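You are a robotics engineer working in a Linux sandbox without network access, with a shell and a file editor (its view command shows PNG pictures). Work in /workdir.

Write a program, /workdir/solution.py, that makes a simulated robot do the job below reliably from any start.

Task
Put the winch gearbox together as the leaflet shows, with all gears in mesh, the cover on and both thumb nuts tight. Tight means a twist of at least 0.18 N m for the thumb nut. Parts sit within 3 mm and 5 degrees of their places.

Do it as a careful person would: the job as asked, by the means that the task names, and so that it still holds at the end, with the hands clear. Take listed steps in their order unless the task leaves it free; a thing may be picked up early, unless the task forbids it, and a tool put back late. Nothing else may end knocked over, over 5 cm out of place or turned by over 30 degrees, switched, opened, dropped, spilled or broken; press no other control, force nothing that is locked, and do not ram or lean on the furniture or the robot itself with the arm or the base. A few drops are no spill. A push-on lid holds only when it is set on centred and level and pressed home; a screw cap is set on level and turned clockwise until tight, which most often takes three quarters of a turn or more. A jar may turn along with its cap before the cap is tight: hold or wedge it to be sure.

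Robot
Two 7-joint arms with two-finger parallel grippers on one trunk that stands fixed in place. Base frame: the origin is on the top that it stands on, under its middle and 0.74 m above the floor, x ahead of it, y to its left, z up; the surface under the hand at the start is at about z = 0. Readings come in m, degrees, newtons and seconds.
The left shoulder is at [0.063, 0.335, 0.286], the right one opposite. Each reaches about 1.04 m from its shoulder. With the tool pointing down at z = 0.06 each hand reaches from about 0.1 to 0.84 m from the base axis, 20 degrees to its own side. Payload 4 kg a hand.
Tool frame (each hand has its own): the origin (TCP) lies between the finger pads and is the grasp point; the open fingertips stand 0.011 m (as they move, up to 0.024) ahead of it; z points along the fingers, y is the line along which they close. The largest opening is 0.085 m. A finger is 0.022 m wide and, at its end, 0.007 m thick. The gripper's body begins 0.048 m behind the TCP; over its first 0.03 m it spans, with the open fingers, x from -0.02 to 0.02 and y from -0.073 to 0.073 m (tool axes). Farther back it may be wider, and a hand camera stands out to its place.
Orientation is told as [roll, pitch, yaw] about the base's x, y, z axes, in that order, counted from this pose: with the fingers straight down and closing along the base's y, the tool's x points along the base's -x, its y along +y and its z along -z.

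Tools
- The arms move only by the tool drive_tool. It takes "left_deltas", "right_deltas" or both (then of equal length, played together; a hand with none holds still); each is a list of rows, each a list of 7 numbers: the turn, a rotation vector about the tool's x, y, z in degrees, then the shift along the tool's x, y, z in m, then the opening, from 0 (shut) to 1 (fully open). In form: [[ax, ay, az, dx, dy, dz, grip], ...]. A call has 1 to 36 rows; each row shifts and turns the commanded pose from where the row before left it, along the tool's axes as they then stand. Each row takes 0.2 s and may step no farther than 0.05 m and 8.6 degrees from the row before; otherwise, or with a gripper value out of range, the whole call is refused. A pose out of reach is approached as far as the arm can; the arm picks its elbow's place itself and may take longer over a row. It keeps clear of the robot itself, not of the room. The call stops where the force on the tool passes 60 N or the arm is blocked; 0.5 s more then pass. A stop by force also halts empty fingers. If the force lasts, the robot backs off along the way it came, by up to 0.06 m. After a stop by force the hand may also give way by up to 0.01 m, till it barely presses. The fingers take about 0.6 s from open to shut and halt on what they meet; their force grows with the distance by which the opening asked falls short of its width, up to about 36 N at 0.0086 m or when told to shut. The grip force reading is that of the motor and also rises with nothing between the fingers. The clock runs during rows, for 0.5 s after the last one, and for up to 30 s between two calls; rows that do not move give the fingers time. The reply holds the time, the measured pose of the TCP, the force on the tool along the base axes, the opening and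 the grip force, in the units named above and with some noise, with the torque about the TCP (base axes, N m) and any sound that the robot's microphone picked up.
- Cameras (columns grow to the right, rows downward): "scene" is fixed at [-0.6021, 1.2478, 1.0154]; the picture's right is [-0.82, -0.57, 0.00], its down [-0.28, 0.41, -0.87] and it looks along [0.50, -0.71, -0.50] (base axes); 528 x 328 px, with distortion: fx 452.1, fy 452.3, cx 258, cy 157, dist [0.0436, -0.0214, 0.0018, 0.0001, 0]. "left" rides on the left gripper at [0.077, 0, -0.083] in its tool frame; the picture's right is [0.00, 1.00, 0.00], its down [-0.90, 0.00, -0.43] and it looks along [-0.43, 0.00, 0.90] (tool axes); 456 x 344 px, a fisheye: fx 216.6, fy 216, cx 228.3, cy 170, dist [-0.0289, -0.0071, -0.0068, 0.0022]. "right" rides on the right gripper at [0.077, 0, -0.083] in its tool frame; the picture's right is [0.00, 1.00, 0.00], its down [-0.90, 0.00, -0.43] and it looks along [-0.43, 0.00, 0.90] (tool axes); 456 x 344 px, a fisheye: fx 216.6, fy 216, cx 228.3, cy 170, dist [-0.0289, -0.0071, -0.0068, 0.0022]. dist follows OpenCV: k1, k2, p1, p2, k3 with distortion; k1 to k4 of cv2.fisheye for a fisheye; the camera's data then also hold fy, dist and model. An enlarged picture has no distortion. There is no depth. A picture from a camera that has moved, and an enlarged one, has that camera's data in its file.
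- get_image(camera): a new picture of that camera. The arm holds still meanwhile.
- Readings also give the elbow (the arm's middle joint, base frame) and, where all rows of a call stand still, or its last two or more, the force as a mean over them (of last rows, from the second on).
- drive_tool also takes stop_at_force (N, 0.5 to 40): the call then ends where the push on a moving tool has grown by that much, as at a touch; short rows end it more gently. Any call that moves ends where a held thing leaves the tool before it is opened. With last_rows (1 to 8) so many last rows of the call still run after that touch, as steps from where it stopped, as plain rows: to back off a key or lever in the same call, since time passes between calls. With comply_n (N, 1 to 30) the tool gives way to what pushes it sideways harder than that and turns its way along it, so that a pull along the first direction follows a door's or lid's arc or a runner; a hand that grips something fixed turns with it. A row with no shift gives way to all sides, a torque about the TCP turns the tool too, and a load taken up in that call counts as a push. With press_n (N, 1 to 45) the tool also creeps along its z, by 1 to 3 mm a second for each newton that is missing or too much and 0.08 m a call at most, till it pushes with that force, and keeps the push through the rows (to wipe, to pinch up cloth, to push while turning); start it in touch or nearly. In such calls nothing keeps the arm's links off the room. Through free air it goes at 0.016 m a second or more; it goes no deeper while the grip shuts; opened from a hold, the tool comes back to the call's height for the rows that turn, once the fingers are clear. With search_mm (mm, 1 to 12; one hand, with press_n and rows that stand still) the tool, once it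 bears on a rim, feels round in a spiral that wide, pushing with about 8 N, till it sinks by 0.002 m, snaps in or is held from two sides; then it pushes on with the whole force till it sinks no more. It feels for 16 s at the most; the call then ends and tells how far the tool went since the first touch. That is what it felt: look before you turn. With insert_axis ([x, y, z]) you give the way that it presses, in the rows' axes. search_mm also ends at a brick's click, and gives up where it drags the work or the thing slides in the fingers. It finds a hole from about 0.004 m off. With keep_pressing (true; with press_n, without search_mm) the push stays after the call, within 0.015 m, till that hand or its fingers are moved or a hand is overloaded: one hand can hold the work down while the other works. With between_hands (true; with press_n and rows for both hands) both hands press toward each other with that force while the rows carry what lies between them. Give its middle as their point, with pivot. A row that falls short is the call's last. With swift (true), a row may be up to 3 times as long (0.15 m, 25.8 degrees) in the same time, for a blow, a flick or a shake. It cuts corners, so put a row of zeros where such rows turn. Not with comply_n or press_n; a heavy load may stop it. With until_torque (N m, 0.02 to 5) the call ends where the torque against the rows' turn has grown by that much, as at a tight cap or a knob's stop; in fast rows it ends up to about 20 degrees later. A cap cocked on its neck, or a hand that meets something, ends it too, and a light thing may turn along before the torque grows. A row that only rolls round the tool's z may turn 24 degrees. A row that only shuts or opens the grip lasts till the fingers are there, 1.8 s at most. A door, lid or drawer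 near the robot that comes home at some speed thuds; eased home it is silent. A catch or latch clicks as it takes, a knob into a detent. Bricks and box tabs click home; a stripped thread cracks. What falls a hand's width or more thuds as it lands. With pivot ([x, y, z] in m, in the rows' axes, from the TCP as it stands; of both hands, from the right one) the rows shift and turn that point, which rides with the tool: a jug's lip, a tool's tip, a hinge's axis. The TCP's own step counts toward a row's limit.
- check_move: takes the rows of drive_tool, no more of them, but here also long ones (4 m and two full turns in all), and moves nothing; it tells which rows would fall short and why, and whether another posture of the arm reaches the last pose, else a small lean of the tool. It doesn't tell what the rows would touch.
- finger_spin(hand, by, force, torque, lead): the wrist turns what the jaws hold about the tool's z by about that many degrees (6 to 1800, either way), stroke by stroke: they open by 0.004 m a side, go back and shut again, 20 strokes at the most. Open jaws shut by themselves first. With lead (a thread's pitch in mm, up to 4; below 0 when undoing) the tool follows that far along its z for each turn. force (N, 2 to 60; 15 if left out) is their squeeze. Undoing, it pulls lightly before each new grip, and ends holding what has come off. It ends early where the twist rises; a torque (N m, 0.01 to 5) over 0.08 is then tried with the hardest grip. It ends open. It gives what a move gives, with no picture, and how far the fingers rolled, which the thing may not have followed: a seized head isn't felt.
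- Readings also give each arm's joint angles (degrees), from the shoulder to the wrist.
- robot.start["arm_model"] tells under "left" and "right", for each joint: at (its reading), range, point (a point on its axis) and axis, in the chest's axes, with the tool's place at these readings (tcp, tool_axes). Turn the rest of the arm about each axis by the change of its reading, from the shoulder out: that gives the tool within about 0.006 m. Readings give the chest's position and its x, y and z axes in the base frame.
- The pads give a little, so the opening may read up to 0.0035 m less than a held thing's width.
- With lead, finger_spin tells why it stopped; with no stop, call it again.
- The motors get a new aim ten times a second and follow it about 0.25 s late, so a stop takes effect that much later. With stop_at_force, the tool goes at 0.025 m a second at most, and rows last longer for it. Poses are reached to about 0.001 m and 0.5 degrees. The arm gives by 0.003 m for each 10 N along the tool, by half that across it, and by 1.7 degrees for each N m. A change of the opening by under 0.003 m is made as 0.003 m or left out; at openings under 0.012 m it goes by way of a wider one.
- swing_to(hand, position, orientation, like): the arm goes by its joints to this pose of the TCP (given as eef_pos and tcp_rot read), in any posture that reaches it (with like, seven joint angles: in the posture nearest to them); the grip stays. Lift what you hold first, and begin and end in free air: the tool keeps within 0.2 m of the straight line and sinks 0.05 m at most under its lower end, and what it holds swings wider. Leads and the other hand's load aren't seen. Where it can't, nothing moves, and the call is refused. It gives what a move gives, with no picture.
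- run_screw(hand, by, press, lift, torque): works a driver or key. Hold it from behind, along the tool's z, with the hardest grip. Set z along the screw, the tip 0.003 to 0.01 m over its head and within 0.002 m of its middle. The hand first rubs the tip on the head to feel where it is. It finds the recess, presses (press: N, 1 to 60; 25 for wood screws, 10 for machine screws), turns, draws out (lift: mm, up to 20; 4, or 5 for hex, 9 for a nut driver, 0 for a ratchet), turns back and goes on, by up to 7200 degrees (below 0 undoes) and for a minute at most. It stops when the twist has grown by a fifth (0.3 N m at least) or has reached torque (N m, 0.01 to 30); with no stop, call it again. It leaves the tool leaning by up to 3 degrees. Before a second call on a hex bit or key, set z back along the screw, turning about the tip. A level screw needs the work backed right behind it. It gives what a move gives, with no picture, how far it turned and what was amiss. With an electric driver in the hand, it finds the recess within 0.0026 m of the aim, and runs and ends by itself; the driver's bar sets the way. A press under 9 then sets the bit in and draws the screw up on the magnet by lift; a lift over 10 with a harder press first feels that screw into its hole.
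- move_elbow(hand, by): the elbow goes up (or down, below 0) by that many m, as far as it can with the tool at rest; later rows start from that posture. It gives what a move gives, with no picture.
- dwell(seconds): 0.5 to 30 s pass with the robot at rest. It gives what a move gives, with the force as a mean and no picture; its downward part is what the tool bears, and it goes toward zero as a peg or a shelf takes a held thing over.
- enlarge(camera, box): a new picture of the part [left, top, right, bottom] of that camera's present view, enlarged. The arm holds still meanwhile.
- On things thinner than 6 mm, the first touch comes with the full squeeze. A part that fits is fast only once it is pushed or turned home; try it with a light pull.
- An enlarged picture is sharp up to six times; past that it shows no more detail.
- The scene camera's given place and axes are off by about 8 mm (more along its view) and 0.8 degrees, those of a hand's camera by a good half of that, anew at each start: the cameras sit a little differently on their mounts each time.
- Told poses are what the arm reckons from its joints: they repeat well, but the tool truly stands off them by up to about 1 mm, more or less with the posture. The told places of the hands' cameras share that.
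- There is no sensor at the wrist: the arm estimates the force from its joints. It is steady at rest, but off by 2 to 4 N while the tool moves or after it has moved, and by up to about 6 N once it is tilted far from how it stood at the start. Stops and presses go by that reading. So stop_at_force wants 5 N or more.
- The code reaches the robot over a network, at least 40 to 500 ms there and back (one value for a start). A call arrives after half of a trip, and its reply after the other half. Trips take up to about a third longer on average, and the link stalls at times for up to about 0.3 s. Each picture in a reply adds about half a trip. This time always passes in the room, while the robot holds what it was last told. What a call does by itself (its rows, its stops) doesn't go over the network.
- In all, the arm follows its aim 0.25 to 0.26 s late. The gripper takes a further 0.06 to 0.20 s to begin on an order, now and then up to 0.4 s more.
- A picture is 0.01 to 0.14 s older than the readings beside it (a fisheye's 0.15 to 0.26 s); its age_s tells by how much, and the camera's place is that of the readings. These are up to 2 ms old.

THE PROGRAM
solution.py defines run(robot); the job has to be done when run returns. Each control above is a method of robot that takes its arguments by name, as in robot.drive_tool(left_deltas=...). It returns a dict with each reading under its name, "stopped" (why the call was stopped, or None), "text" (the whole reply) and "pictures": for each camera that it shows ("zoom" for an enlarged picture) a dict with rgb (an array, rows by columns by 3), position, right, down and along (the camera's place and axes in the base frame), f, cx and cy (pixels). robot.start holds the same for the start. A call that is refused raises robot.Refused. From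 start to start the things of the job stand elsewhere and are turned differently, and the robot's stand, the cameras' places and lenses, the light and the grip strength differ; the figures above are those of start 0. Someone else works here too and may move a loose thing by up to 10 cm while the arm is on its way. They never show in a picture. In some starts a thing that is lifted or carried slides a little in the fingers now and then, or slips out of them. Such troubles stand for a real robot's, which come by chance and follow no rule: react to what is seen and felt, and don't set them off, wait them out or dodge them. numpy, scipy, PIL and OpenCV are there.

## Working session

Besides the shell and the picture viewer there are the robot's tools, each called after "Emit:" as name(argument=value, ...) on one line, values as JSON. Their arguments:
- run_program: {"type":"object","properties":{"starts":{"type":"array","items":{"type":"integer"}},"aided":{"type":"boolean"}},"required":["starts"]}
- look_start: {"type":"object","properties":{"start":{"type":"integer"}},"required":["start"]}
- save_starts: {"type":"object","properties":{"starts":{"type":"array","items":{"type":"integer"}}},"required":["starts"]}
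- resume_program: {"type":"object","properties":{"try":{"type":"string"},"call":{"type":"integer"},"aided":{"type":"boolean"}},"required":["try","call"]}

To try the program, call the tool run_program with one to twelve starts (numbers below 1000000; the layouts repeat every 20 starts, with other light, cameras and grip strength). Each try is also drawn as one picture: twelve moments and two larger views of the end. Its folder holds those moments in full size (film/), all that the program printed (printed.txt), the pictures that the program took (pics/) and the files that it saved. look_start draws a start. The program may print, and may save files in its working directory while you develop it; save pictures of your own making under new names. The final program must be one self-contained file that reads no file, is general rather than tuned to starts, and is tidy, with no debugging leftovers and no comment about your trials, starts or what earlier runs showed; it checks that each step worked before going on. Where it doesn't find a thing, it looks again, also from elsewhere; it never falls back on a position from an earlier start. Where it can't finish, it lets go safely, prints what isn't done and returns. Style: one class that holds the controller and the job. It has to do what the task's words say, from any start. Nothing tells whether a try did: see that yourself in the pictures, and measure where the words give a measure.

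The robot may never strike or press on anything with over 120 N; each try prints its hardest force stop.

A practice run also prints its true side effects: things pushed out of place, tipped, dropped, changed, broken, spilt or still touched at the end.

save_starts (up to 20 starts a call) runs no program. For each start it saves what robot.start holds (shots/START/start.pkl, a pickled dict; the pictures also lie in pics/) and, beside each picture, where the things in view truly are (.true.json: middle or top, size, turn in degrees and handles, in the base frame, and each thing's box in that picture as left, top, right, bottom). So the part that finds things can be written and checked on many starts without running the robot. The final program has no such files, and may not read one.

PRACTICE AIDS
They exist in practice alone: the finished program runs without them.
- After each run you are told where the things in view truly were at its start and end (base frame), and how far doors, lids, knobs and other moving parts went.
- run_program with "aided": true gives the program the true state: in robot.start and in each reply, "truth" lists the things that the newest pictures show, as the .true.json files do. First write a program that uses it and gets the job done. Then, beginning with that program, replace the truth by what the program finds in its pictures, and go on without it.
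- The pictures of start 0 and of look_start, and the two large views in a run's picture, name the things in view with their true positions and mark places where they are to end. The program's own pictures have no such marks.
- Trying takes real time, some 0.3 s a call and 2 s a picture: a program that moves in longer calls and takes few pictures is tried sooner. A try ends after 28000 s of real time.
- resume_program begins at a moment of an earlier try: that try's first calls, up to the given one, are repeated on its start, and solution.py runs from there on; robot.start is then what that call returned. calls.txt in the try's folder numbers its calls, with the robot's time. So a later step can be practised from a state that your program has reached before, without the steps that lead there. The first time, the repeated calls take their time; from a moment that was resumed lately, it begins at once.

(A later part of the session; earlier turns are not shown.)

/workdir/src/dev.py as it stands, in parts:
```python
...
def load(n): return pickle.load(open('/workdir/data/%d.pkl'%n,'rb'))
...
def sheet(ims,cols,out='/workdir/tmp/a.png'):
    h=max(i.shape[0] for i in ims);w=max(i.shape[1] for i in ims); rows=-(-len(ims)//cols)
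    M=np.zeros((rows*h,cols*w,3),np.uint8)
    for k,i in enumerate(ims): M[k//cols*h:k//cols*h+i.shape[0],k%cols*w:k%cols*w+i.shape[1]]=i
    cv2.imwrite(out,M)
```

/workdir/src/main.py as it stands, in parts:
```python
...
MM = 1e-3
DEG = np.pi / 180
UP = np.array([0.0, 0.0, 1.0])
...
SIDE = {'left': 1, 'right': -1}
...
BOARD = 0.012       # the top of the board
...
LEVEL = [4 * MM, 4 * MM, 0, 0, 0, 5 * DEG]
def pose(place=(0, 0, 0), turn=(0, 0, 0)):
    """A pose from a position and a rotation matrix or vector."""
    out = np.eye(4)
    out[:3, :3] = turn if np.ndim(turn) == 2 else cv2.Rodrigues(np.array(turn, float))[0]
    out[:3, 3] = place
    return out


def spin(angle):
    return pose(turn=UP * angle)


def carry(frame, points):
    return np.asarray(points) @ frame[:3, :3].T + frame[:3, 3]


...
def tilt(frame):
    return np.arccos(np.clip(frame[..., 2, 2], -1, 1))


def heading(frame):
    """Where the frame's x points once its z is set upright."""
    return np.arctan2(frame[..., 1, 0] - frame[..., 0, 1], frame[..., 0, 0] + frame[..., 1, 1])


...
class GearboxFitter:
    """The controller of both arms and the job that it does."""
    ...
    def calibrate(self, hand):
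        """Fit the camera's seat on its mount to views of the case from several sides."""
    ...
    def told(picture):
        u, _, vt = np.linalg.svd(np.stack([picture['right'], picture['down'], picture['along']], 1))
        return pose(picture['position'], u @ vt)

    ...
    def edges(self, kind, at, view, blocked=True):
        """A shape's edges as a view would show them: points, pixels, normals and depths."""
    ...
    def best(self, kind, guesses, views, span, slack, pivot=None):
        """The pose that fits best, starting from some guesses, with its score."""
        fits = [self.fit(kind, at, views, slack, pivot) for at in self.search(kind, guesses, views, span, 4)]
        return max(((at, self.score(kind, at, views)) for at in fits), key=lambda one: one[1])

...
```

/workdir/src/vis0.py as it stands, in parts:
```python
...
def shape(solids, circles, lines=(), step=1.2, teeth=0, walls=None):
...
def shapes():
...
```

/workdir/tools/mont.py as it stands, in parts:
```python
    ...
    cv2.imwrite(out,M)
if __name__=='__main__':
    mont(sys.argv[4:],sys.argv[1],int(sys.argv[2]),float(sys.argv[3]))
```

View /workdir/runs/027_start200/film.png

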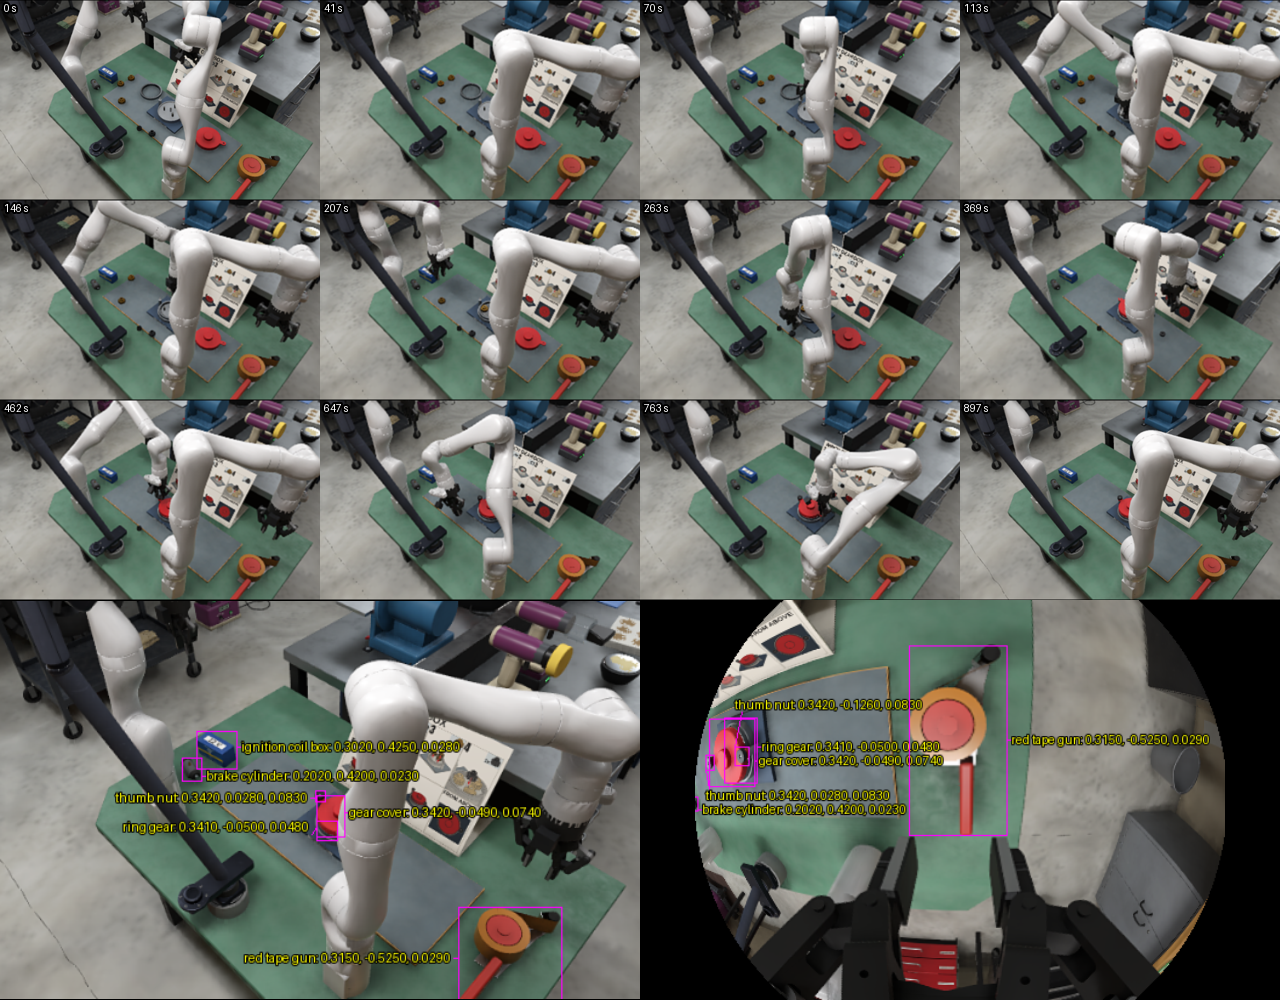

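```bash
cd /workdir; cat > src/sheet.py <<'EOF'
# per run: the last close picture of the open case, and the last picture of the closed one
import sys, glob, json, cv2, numpy as np
def red(p):
    i=cv2.imread(p).astype(int); return ((i[...,2]>1.8*i[...,1])&(i[...,2]>1.8*i[...,0])&(i[...,2]>60)).mean()
def tile(p,t,s=250):
    i=cv2.imread(p); k=s/max(i.shape[:2]); i=cv2.resize(i,None,fx=k,fy=k,interpolation=cv2.INTER_AREA); o=np.zeros((s,s,3),np.uint8); o[:i.shape[0],:i.shape[1]]=i[:s,:s]
    cv2.putText(o,t,(3,14),0,0.5,(0,255,255),1); return o
T=[]
for r in sys.argv[1:]:
    P=sorted(glob.glob(r+'/pics/*_zoom.png'),key=lambda p:int(p.split('/')[-1].split('_')[0])); R=[red(p) for p in P]
    n=[int(p.split('/')[-1].split('_')[0]) for p in P]
    gap=[k for k in range(40,len(P)-3) if min(R[k],R[k+1])>0.17]
    k=gap[0]
    j=k-1
    while j>7 and n[j]-n[j-7]==7 or n[j]-n[j-1]==1 and n[j-1]-n[j-2]==1 and n[j-2]-n[j-3]==1 and n[j-3]-n[j-4]==1:
        while n[j]-n[j-1]==1: j-=1
        j-=1
    T+=[tile(P[j-1],'%s #%d'%(r[-3:],n[j-1])),tile(P[j],'#%d'%n[j]),tile(P[-2],'end #%d'%n[-2])]
while len(T)%6: T.append(T[0]*0)
cv2.imwrite('/workdir/tmp/sheet.png',np.vstack([np.hstack(T[k:k+6]) for k in range(0,len(T),6)]))
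EOF
python3 src/sheet.py runs/027_*; for r in runs/027_*; do echo $r $(grep -c finger_spin $r/calls.txt) $(awk '$4=="finger_spin"{printf "%d:%.0f ",$1,$2-t}{t=$2}' $r/calls.txt); done
```

```text
runs/027_start200 5 276:13 277:13 404:28 405:13 406:27
runs/027_start201 4 337:13 338:13 454:13 455:12
runs/027_start202 4 277:13 278:13 371:16 372:13
runs/027_start203 4 457:13 458:13 666:13 667:13
runs/027_start204 4 324:13 325:14 395:13 396:12
runs/027_start205 4 346:13 347:13 452:13 453:13
runs/027_start206 4 451:12 452:13 529:13 530:13
runs/027_start207 6 325:8 326:8 327:16 328:15 417:13 418:13
runs/027_start208 4 350:13 351:13 441:13 442:13
runs/027_start209 4 303:13 304:13 392:13 393:13
runs/027_start210 4 322:13 323:13 409:13 410:13
runs/027_start211 4 316:13 317:13 437:13 438:13
```

View /workdir/tmp/sheet.png

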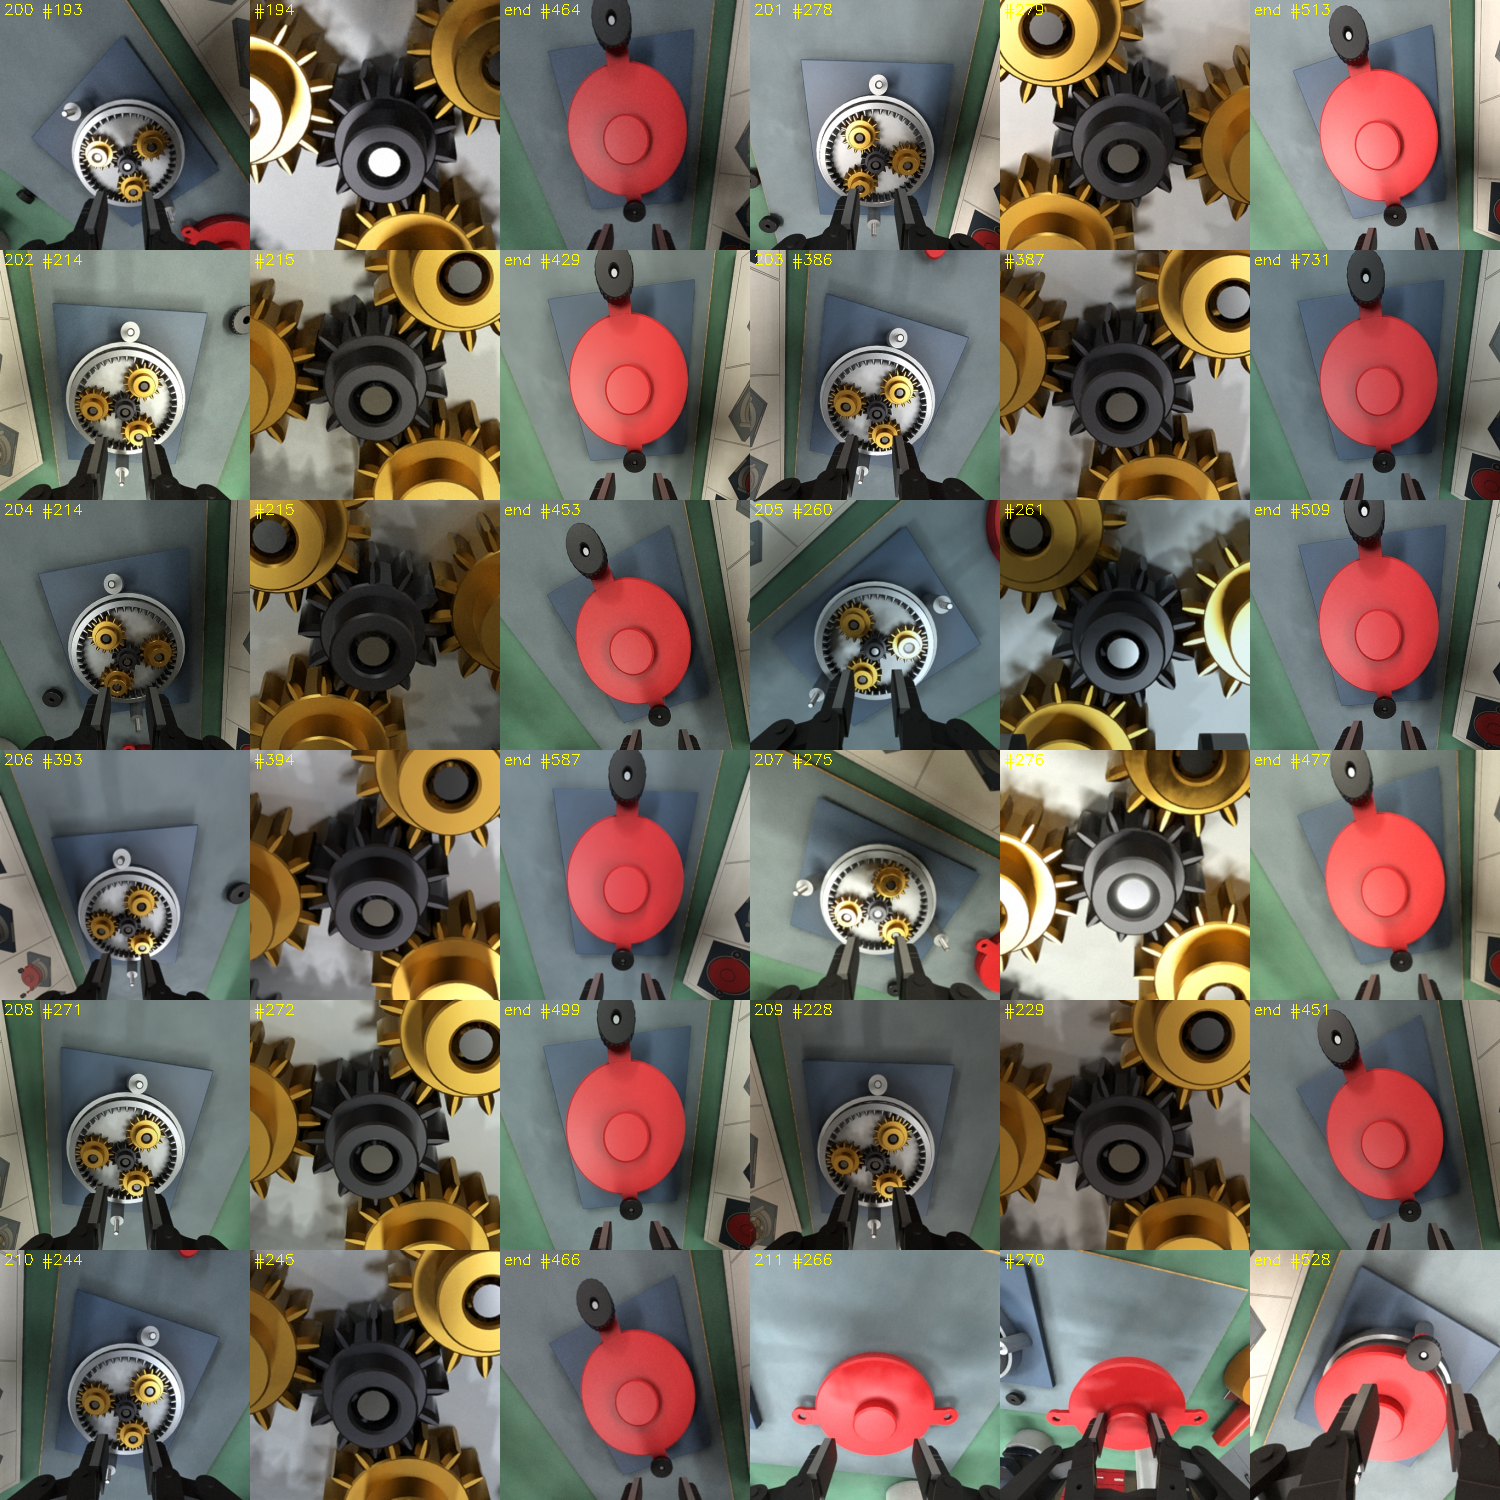

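```bash
cd /workdir; cat > src/all.py <<'EOF'
# contact sheet of a run's close pictures (overview tiles left out, marked by a red square)
import sys, glob, cv2, numpy as np
def seq(r):
    P=sorted(glob.glob(r+'/pics/*_zoom.png'),key=lambda p:int(p.split('/')[-1].split('_')[0])); n=[int(p.split('/')[-1].split('_')[0]) for p in P]
    G=[[0]]
    for k in range(1,len(P)):
        G[-1].append(k) if n[k]==n[k-1]+1 else G.append([k])
    return P,n,G
if __name__=='__main__':
    r=sys.argv[1]; lo,hi=map(int,sys.argv[2:4]); s=int(sys.argv[4]) if len(sys.argv)>4 else 110; W=1540//s
    P,n,G=seq(r); T=[]
    for g in G:
        if not lo<=n[g[0]]<=hi: continue
        if len(g)>=8: o=np.zeros((s,s,3),np.uint8); o[...,2]=120; cv2.putText(o,'survey %d'%n[g[0]],(3,14),0,0.4,(0,255,255),1); T.append(o); continue
        for k in g:
            i=cv2.imread(P[k]); f=s/max(i.shape[:2]); i=cv2.resize(i,None,fx=f,fy=f,interpolation=cv2.INTER_AREA); o=np.zeros((s,s,3),np.uint8); o[:i.shape[0],:i.shape[1]]=i[:s,:s]
            cv2.putText(o,str(n[k]),(3,12),0,0.4,(0,255,255),1); T.append(o)
    while len(T)%W: T.append(T[0]*0)
    cv2.imwrite(sys.argv[5] if len(sys.argv)>5 else '/workdir/tmp/sheet.png',np.vstack([np.hstack(T[k:k+W]) for k in range(0,len(T),W)]))
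EOF
cd src; python3 - <<'EOF'
import glob
from all import seq
for r in sorted(glob.glob('../runs/027_*')):
    P,n,G=seq(r); print(r[-3:],[(n[g[0]],len(g)) for g in G if len(g)>=8][2:])
EOF
python3 all.py ../runs/027_start211 200 275 190 ../tmp/s211.png; python3 all.py ../runs/027_start203 60 700 96 ../tmp/s203.png
```

```text
200 [(352, 12)]
201 [(83, 8), (151, 8), (419, 8), (429, 8)]
202 []
203 [(140, 8), (150, 8), (202, 8), (212, 8), (263, 8), (273, 8), (289, 12), (304, 12), (531, 8), (542, 8), (569, 8), (579, 8), (613, 12), (628, 12)]
204 [(274, 8)]
205 [(70, 8), (81, 8), (165, 8), (175, 8), (417, 8), (427, 8)]
206 [(70, 8), (81, 8), (162, 8), (221, 8), (231, 8), (277, 8), (288, 8), (351, 8), (361, 8)]
207 []
208 [(99, 8), (119, 8), (130, 8)]
209 []
210 [(182, 8), (193, 8)]
211 [(508, 8), (518, 8)]
```

View /workdir/tmp/s211.png

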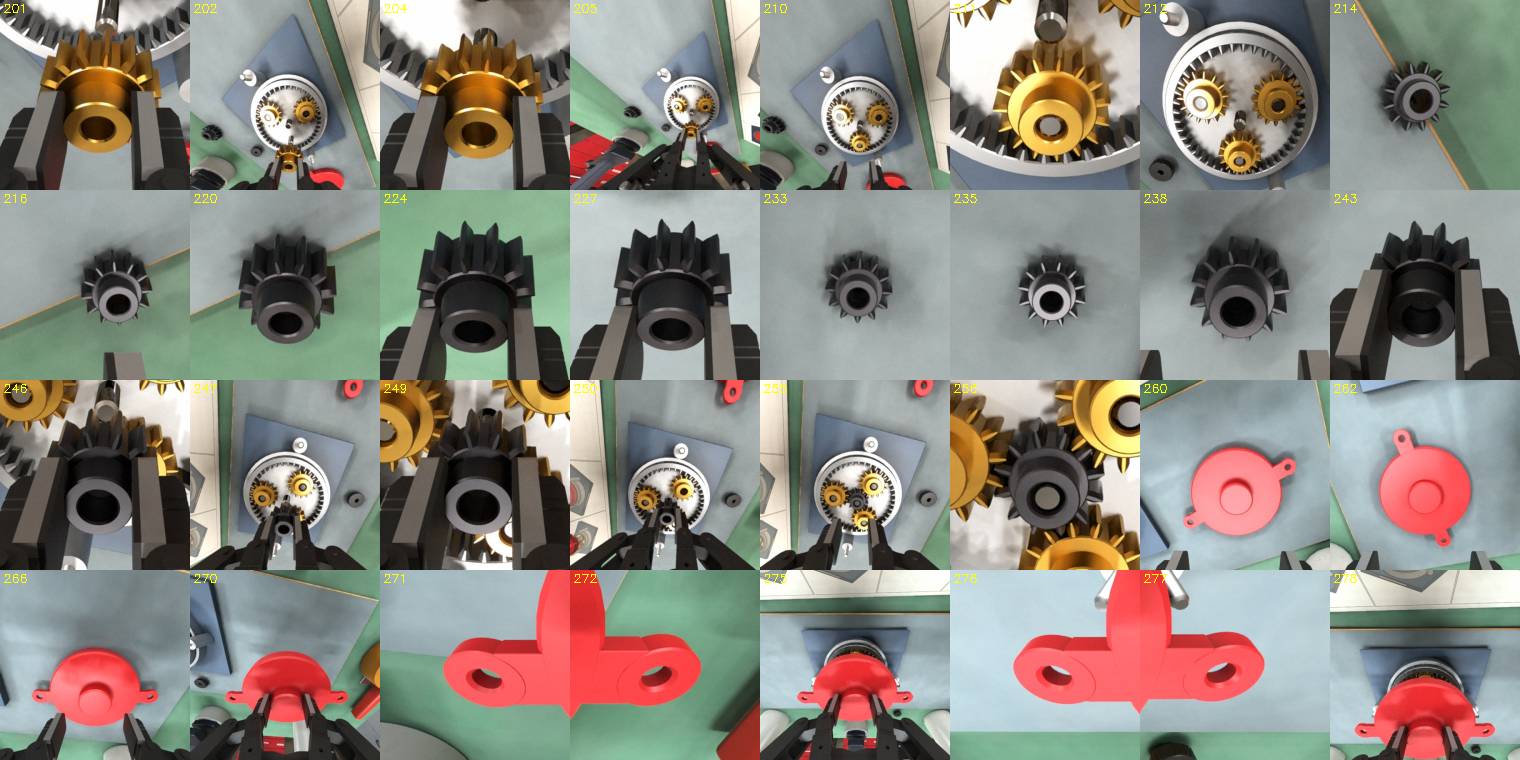

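View /workdir/tmp/s203.png

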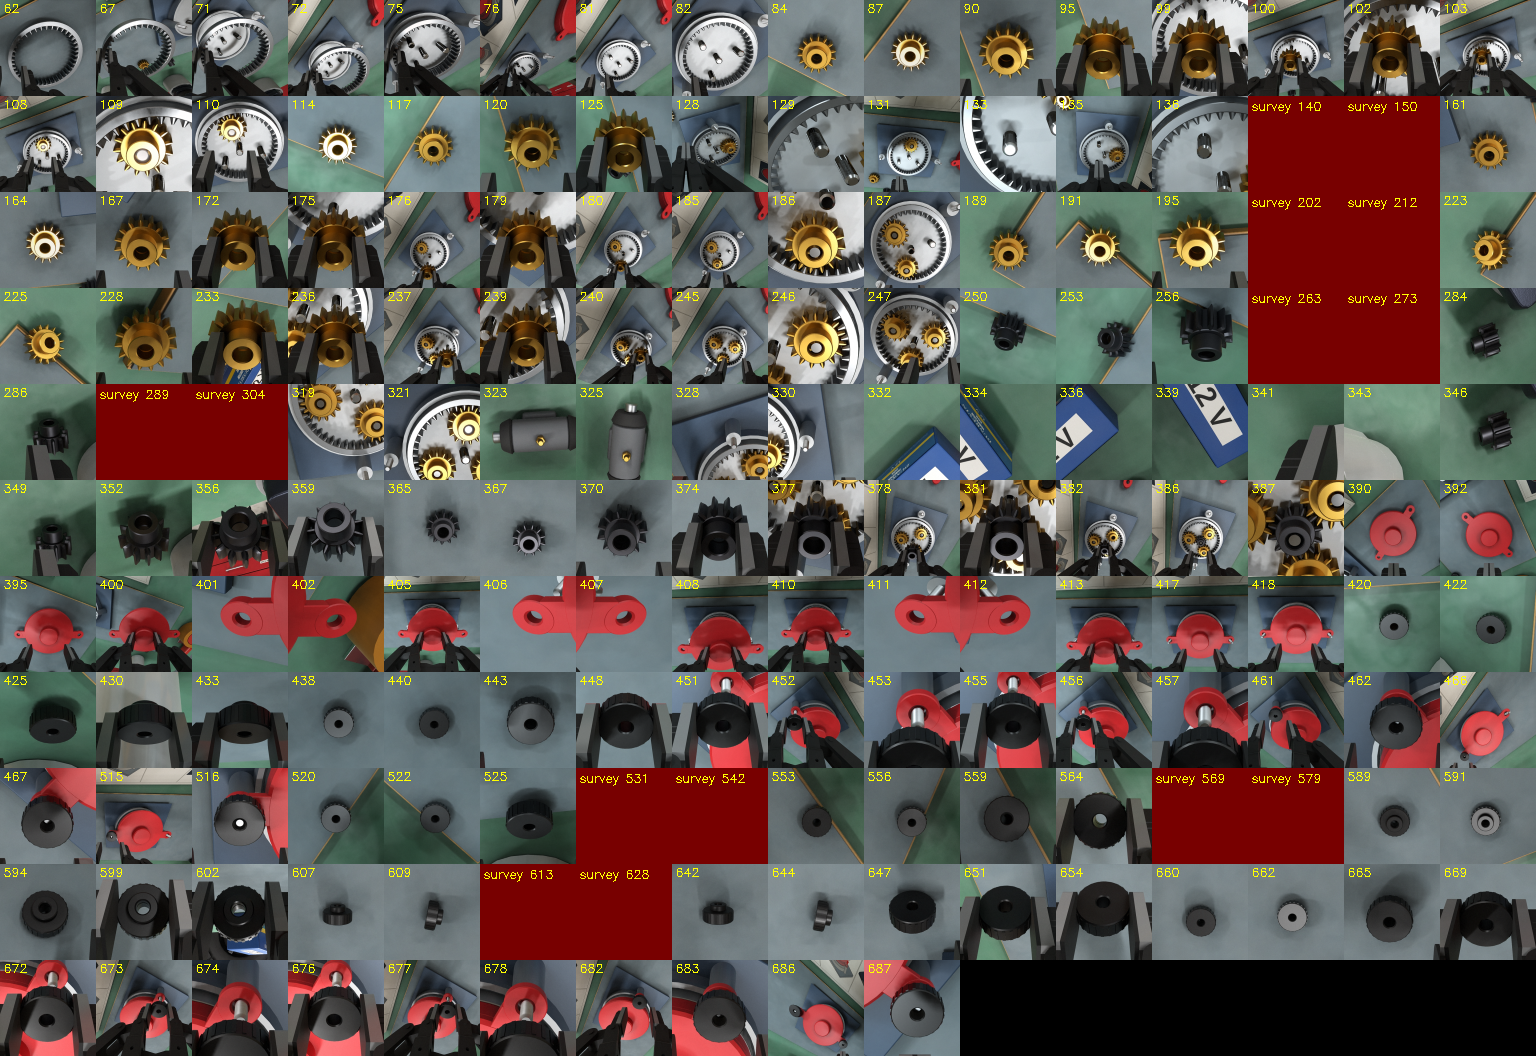

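```bash
cd /workdir/src; for s in 201 205 206 208; do python3 all.py ../runs/027_start$s 55 700 90 ../tmp/s$s.png; done; python3 all.py ../runs/027_start210 150 230 90 ../tmp/a.png;  python3 all.py ../runs/027_start211 440 560 90 ../tmp/b.png; python3 all.py ../runs/027_start200 320 400 90 ../tmp/c.png; python3 all.py ../runs/027_start204 240 320 90 ../tmp/d.png; python3 -c "
import cv2,numpy as np
def st(ns,o):
    I=[cv2.imread('../tmp/%s.png'%n) for n in ns]; cv2.imwrite('../tmp/'+o,np.vstack([np.vstack([i,np.full((8,i.shape[1],3),255,np.uint8)]) for i in I]))
st('abcd','rest.png')"
```

```text
(no output)
```

View /workdir/tmp/s206.png

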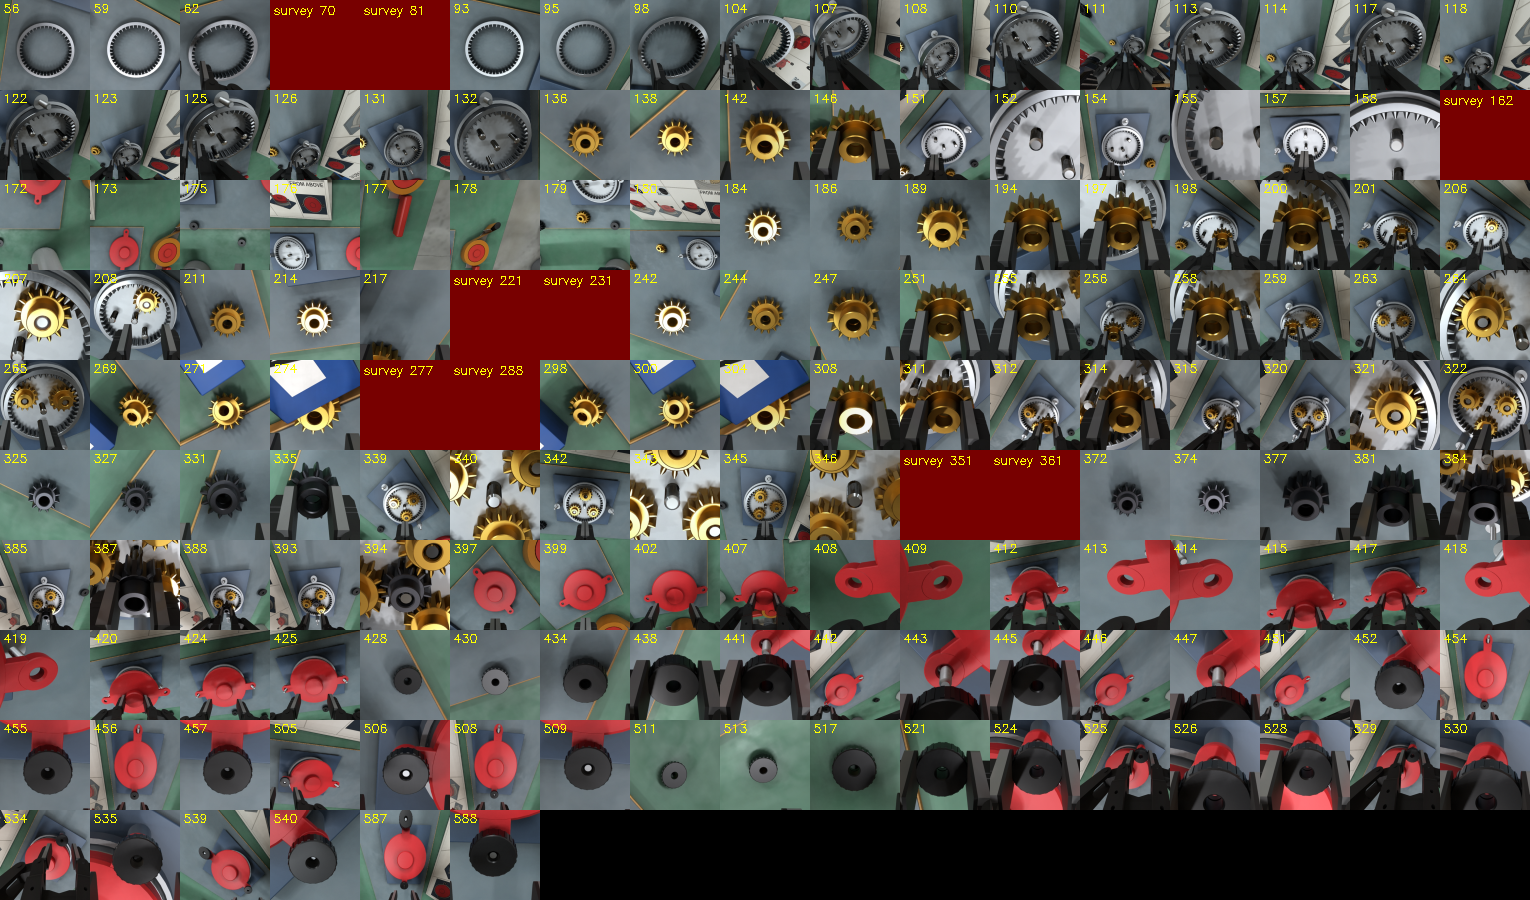

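View /workdir/tmp/s201.png

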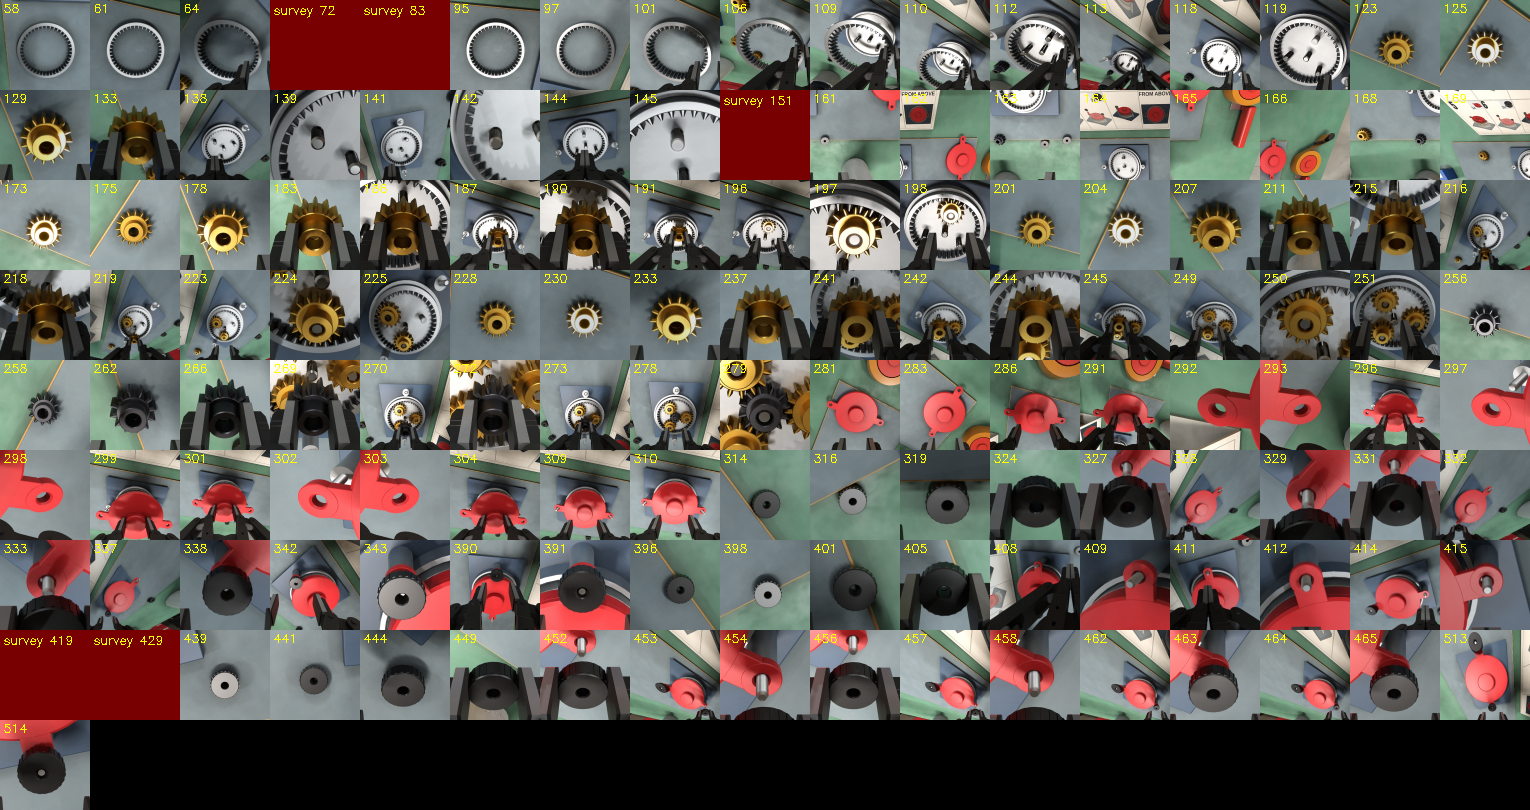

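View /workdir/tmp/s205.png

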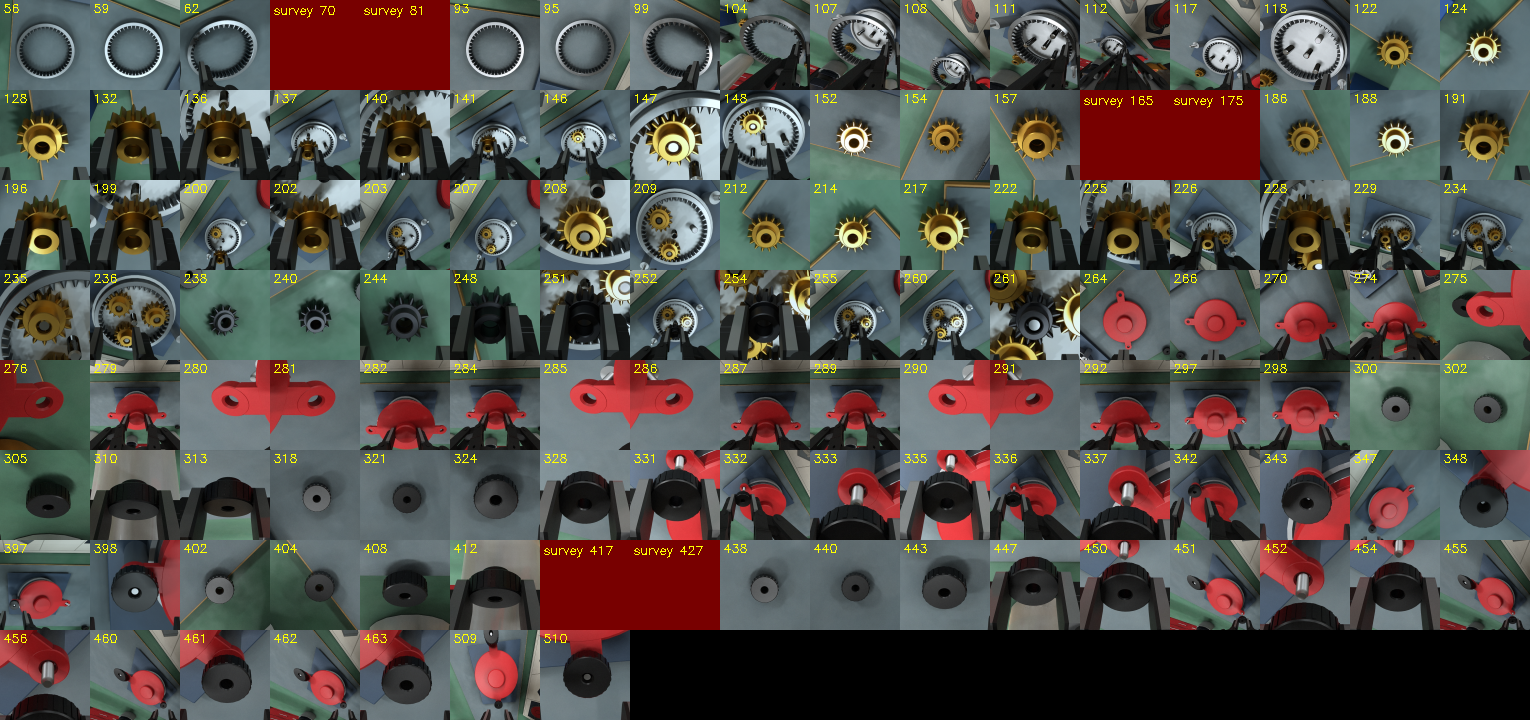

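View /workdir/tmp/s208.png

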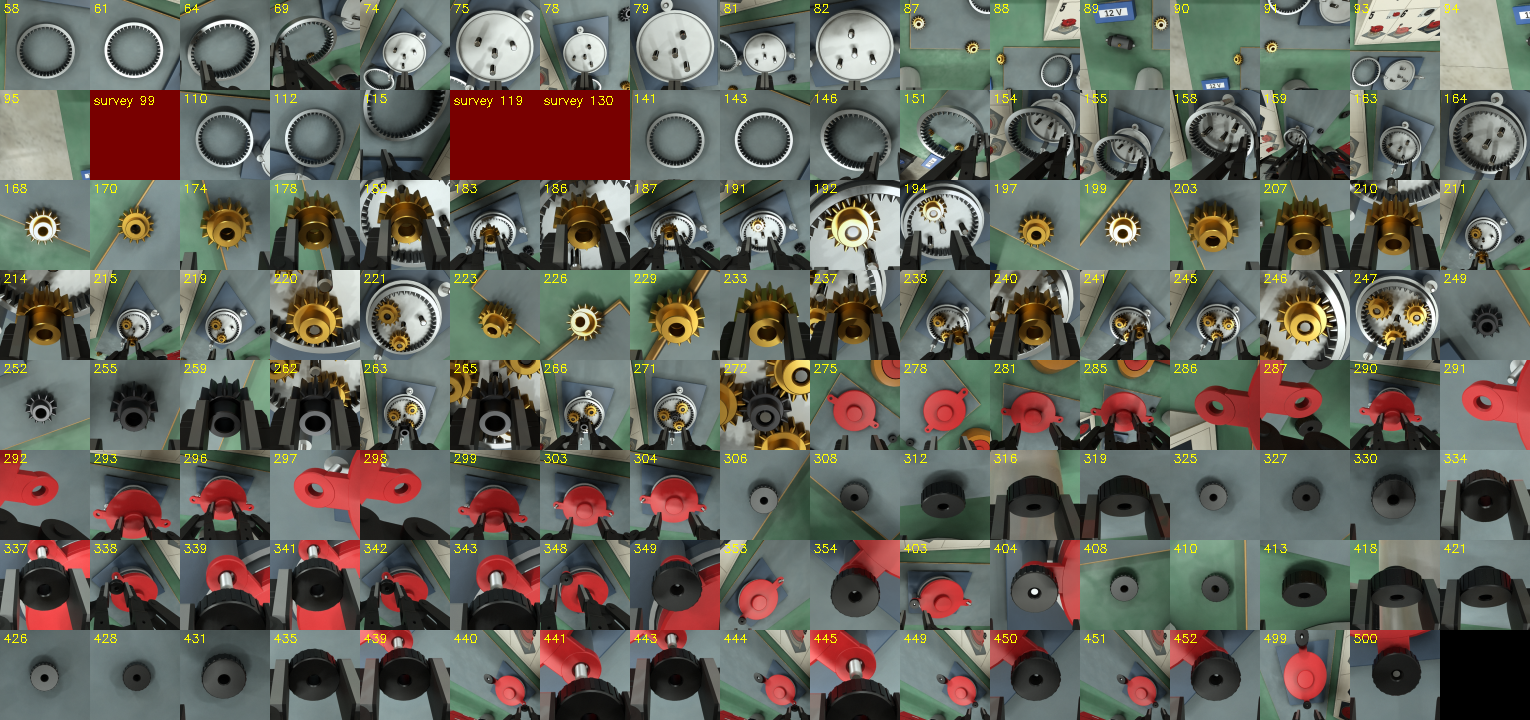

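View /workdir/tmp/rest.png

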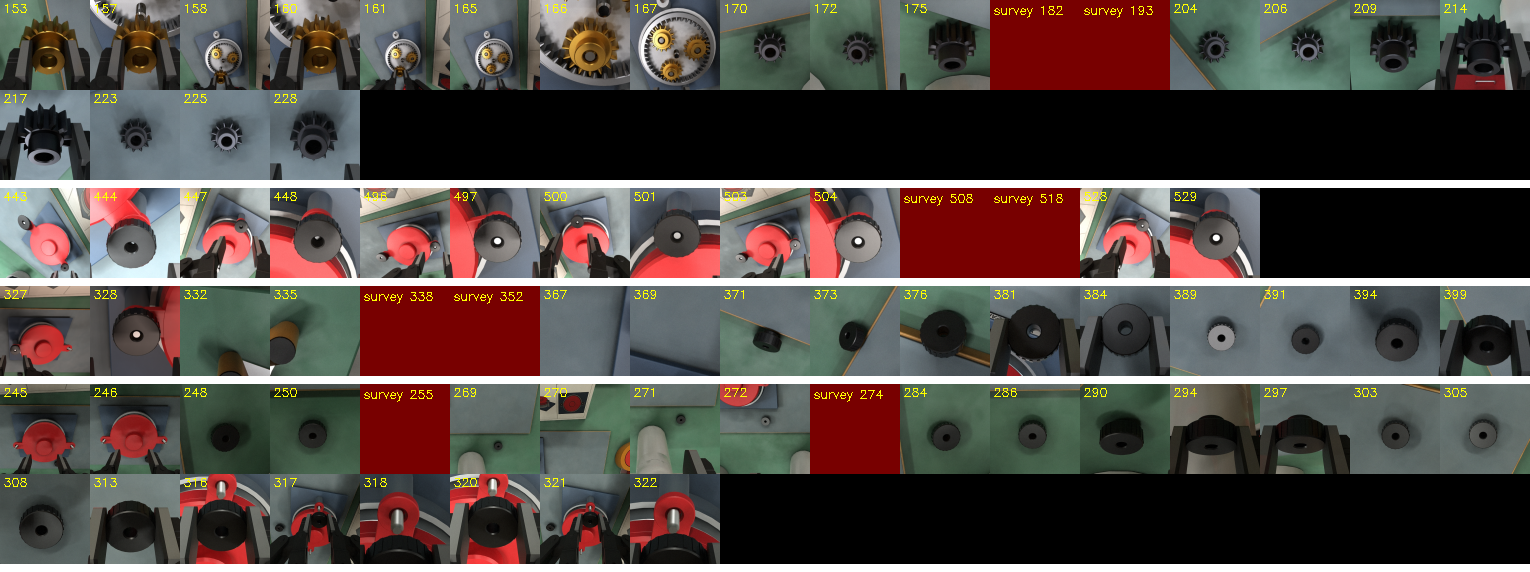

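```bash
cd /workdir; cat runs/027_start211/pics/497_zoom.json; echo; cat runs/027_start211/pics/000_left.json; echo; cat src/tp.py; ls runs/027_start211/pics | grep png | head -40 | tr '\n' ' '
```

```text
{"position": [0.367, -0.0926, 0.2328], "right": [-0.2198, -0.9755, 0.0001], "down": [-0.8807, 0.1985, 0.4303], "along": [-0.4197, 0.0945, -0.9027], "f": 1423.2, "cx": 297.8, "cy": 234.6, "age_s": 0.236}
{"position": [0.3826, 0.5492, 0.3609], "right": [0.0026, 1.0, 0.0016], "down": [0.9029, -0.003, 0.4299], "along": [0.4299, 0.0004, -0.9029], "f": 216.6, "cx": 228.3, "cy": 170.0, "fy": 216.0, "dist": [-0.0289, -0.0071, -0.0068, 0.0022], "model": "fisheye", "age_s": 0.226}
# offline tape tools
import os; os.environ['OPENBLAS_NUM_THREADS']='1'
import sys,time,re
src=open('/workdir/src/main.py').read()+'\n'+open('/workdir/src/harness.py').read()
exec(compile(src,'prog','exec'))
from dev import sheet,rgb_of
def calls(run):
    return list(stream('/workdir/runs/%s/tape.pkl'%run))
def mounts(run):
    out={}
    for l in open('/workdir/runs/%s/log.txt'%run):
        m=re.search(r'mount (\w+) \[(.*?)\] \[(.*?)\]',l)
        if m: out[m[1]]=pose(np.array(m[2].split(),float)*MM,np.array(m[3].split(),float)*DEG)
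    return out
class Still:
    """a robot that serves one recorded picture"""
    def __init__(s,start): s.start=start; s.truth=[]
    def enlarge(s,**k): s.truth=s.reply.get('truth',[]); return s.reply
def session(run):
    C=calls(run); r=Still(unpack(C[0][2])); e=Dev(r); e.mount=mounts(run)
    def view(n):
        assert C[n][0]=='enlarge',C[n][0]
        k=n
        while 'left_eef_pos' not in C[k][2]: k-=1
        e.now=dict(C[k][2]); r.reply=unpack(C[n][2]); h=C[n][1]['camera']
        v=e.look(h,carry(e.tool(h),0.05*UP),0.03); v.truth=r.truth; v.tool=e.tool(h); v.gap=e.now[h+'_finger_gap']
        return v
    return e,C,view
def true_pose(e,v,kind,near):
    t=min([t for t in v.truth if t['name']==NAMES[kind]],key=lambda t:np.linalg.norm(t['centre']-near))
    return pose(t['centre'],UP*t['yaw']*DEG)@pose(-e.shapes[kind].middle),t
def overlay(e,view,items,scale=1.,text=''):
    im=cv2.resize(rgb_of(view),None,fx=scale,fy=scale,interpolation=cv2.INTER_CUBIC if scale>=1 else cv2.INTER_AREA)
    for kind,at in items:
        for u in e.edges(kind,at,view)[1]:
            x,y=np.round((u+.5)*scale-.5).astype(int)
            if 0<=x<im.shape[1] and 0<=y<im.shape[0]: im[y:y+2,x:x+2]=(255,0,255) if kind!='cover' else (255,255,0)
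    cv2.putText(im,text,(3,12),0,0.42,(0,255,255))
    return im
def fill_case(e,upto):
    """add the seated parts' solids to the case, as the program has them"""
    e.shapes['case'].solids=draw_shapes()['case'].solids
    for seat in e.seats[:upto]:
        at=pose(seat.place,UP*np.pi/2); solids=e.shapes[seat.kind].solids.copy()
        solids[:,:2]=carry(at,solids[:,:3]*[1,1,0])[:,:2]; solids[:,4:]+=seat.place[2]
        e.shapes['case'].solids=np.vstack([e.shapes['case'].solids,solids])
000_left.png 000_right.png 000_scene.png 011_zoom.png 012_zoom.png 013_zoom.png 014_zoom.png 015_zoom.png 016_zoom.png 017_zoom.png 018_zoom.png 023_zoom.png 024_zoom.png 025_zoom.png 026_zoom.png 027_zoom.png 028_zoom.png 029_zoom.png 030_zoom.png 035_zoom.png 037_zoom.png 040_zoom.png 042_zoom.png 046_zoom.png 049_zoom.png 051_zoom.png 054_zoom.png 058_zoom.png 061_zoom.png 064_zoom.png 069_zoom.png 073_zoom.png 074_zoom.png 076_zoom.png 077_zoom.png 082_zoom.png 083_zoom.png 086_zoom.png 088_zoom.png 092_zoom.png 
```

```bash
cd /workdir/src; cat > pp.py <<'EOF'
# offline work on the pictures of a run of the plain program
import os; os.environ['OPENBLAS_NUM_THREADS']='1'
import sys, json, glob, pickle
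exec(compile(open('/workdir/src/main.py').read(),'main','exec'))
from all import seq
def pic(p):
    d=json.load(open(p[:-4]+'.json')); d['rgb']=cv2.imread(p)[...,::-1].copy(); return d
def session(run,case):
    r='/workdir/runs/'+run; start=pickle.load(open(glob.glob('/workdir/shots/*/start.pkl')[0],'rb'))
    e=GearboxFitter(Record(start=start)); P,n,G=seq(r); at=dict(zip(n,P))
    cal=[n[g[0]] for g in G if len(g)==1][:8]; fix=e.fixing['left']
    def view(k,hand,gap=0.036):
        d=pic(at[k]); v=e.view(hand,e.told(d),np.log(d['rgb'].astype(np.float32)+20),d['f'],(d['cx'],d['cy'])); v.rgb=d['rgb']; return v
    e.use=e.look_over=lambda *a:None
    for hand,ks in (('left',cal[:4]),('right',cal[4:])):
        it=iter(ks); e.look=lambda *a:view(next(it),hand); e.case=pose((*case,BOARD),UP*-90*DEG) @ spin(np.pi/2*int(os.environ.get('Q',1)))
        ok=e.calibrate(hand); print(hand,ok,np.round(e.mount[hand][:3,3]*1e3,1),np.round(e.case[:3,3],4),heading(e.case)/DEG)
    return e,view,n
def dress(e):
    case=e.shapes['case']
    for seat in e.seats[:6]:
        shape=e.shapes[seat.kind]; seat.at=pose(seat.place,UP*np.pi/2*(seat.kind=='cover'))
        if seat.kind=='cover':
            case.points=np.vstack([case.points,carry(seat.at,shape.points)]); case.tangents=np.vstack([case.tangents,shape.tangents@seat.at[:3,:3].T])
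        s=shape.solids.copy(); s[:,:2]=carry(seat.at,s[:,:3]*[1,1,0])[:,:2]; s[:,4:]+=seat.place[2]; case.solids=np.vstack([case.solids,s])
def overlay(e,v,items,text=''):
    im=v.rgb[...,::-1].copy()
    for kind,at in items:
        for u in e.edges(kind,at,v)[1]:
            x,y=np.round(u).astype(int); im[y:y+2,x:x+2]=(255,0,255)
    im=cv2.resize(im,(380,380),interpolation=cv2.INTER_AREA); cv2.putText(im,text,(3,14),0,0.45,(0,255,255)); return im
def inspect(e,view,hand,ks,seat):
    shape,views,out=e.shapes['nut'],[],[]
    for a,b in ks:
        v=view(a,hand); v.blockers.append((e.case@pose(seat.place),shape.solids))
        at,s=e.best('case',[e.case@spin(x*DEG) for x in (-3,0,3)],[v],0.01,LEVEL); e.case=at if s>0.42 else e.case
        views.append(view(b,hand)); views[-1].blockers.append((e.case,e.shapes['case'].solids))
        at,score=e.best('nut',[e.case@pose(seat.place)],views,(2*MM,8*MM),[2*MM]*3+[2*DEG]*2+[5*DEG])
        rel=np.linalg.inv(e.case)@at; t='%d case %.2f off %s tilt %.1f s %.2f'%(b,s,np.round((rel[:3,3]-seat.place)*1e3,1),tilt(rel)/DEG,score); print(t)
        out.append(overlay(e,views[-1],[('nut',at)],t[3:]))
    return out
EOF
cat > p1.py <<'EOF'
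from pp import *
e,view,n=session('027_start211',(0.292,0.0)); dress(e)
O=[]
for ks in ([(443,444),(447,448)],[(496,497),(500,501),(503,504)],[(528,529)]):
    d=pic('/workdir/runs/027_start211/pics/%d_zoom.png'%ks[0][1])
    for hand in SIDE:
        print(hand); seat=min(e.seats[6:],key=lambda s:np.linalg.norm((carry(e.case,s.place)-[0.292,-0.077,0])[:2]))
        o=inspect(e,view,hand,ks,seat)
        if hand=='right': O+=o
cv2.imwrite('/workdir/tmp/o.png',np.vstack([np.hstack(O[:3]),np.hstack(O[3:])]))
EOF
Q=1 python3 p1.py
```

```text
left True [ 5.9  5.2 -0.3] [ 2.92e-01 -1.00e-04  1.20e-02] -0.24317846615965621
right True [ 1.4  1.  -1.7] [ 0.2939 -0.      0.012 ] -0.16792206671978488
left
444 case 0.62 off [-1.8 -0.6  0.6] tilt 3.8 s 0.82
448 case 0.53 off [-0.4  1.   1. ] tilt 1.7 s 0.39
right
444 case 0.63 off [-1.2 -0.5  0.9] tilt 4.2 s 0.82
448 case 0.52 off [0.  0.1 1.9] tilt 2.3 s 0.43
left
497 case 0.57 off [-2.9  1.3 -5.5] tilt 0.5 s 0.82
501 case 0.51 off [-0.6  0.5 -4.1] tilt 2.1 s 0.40
504 case 0.59 off [-0.6  0.8 -4.7] tilt 0.6 s 0.58
right
497 case 0.54 off [-2.7  0.9 -5.2] tilt 1.0 s 0.82
501 case 0.49 off [-0.6 -0.  -3.7] tilt 1.5 s 0.40
504 case 0.56 off [-2.   0.  -3.3] tilt 1.2 s 0.45
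left
529 case 0.52 off [ 0.1  1.5 -4.5] tilt 1.1 s 0.73
right
529 case 0.50 off [ 0.1  1.1 -5.4] tilt 1.9 s 0.79
```

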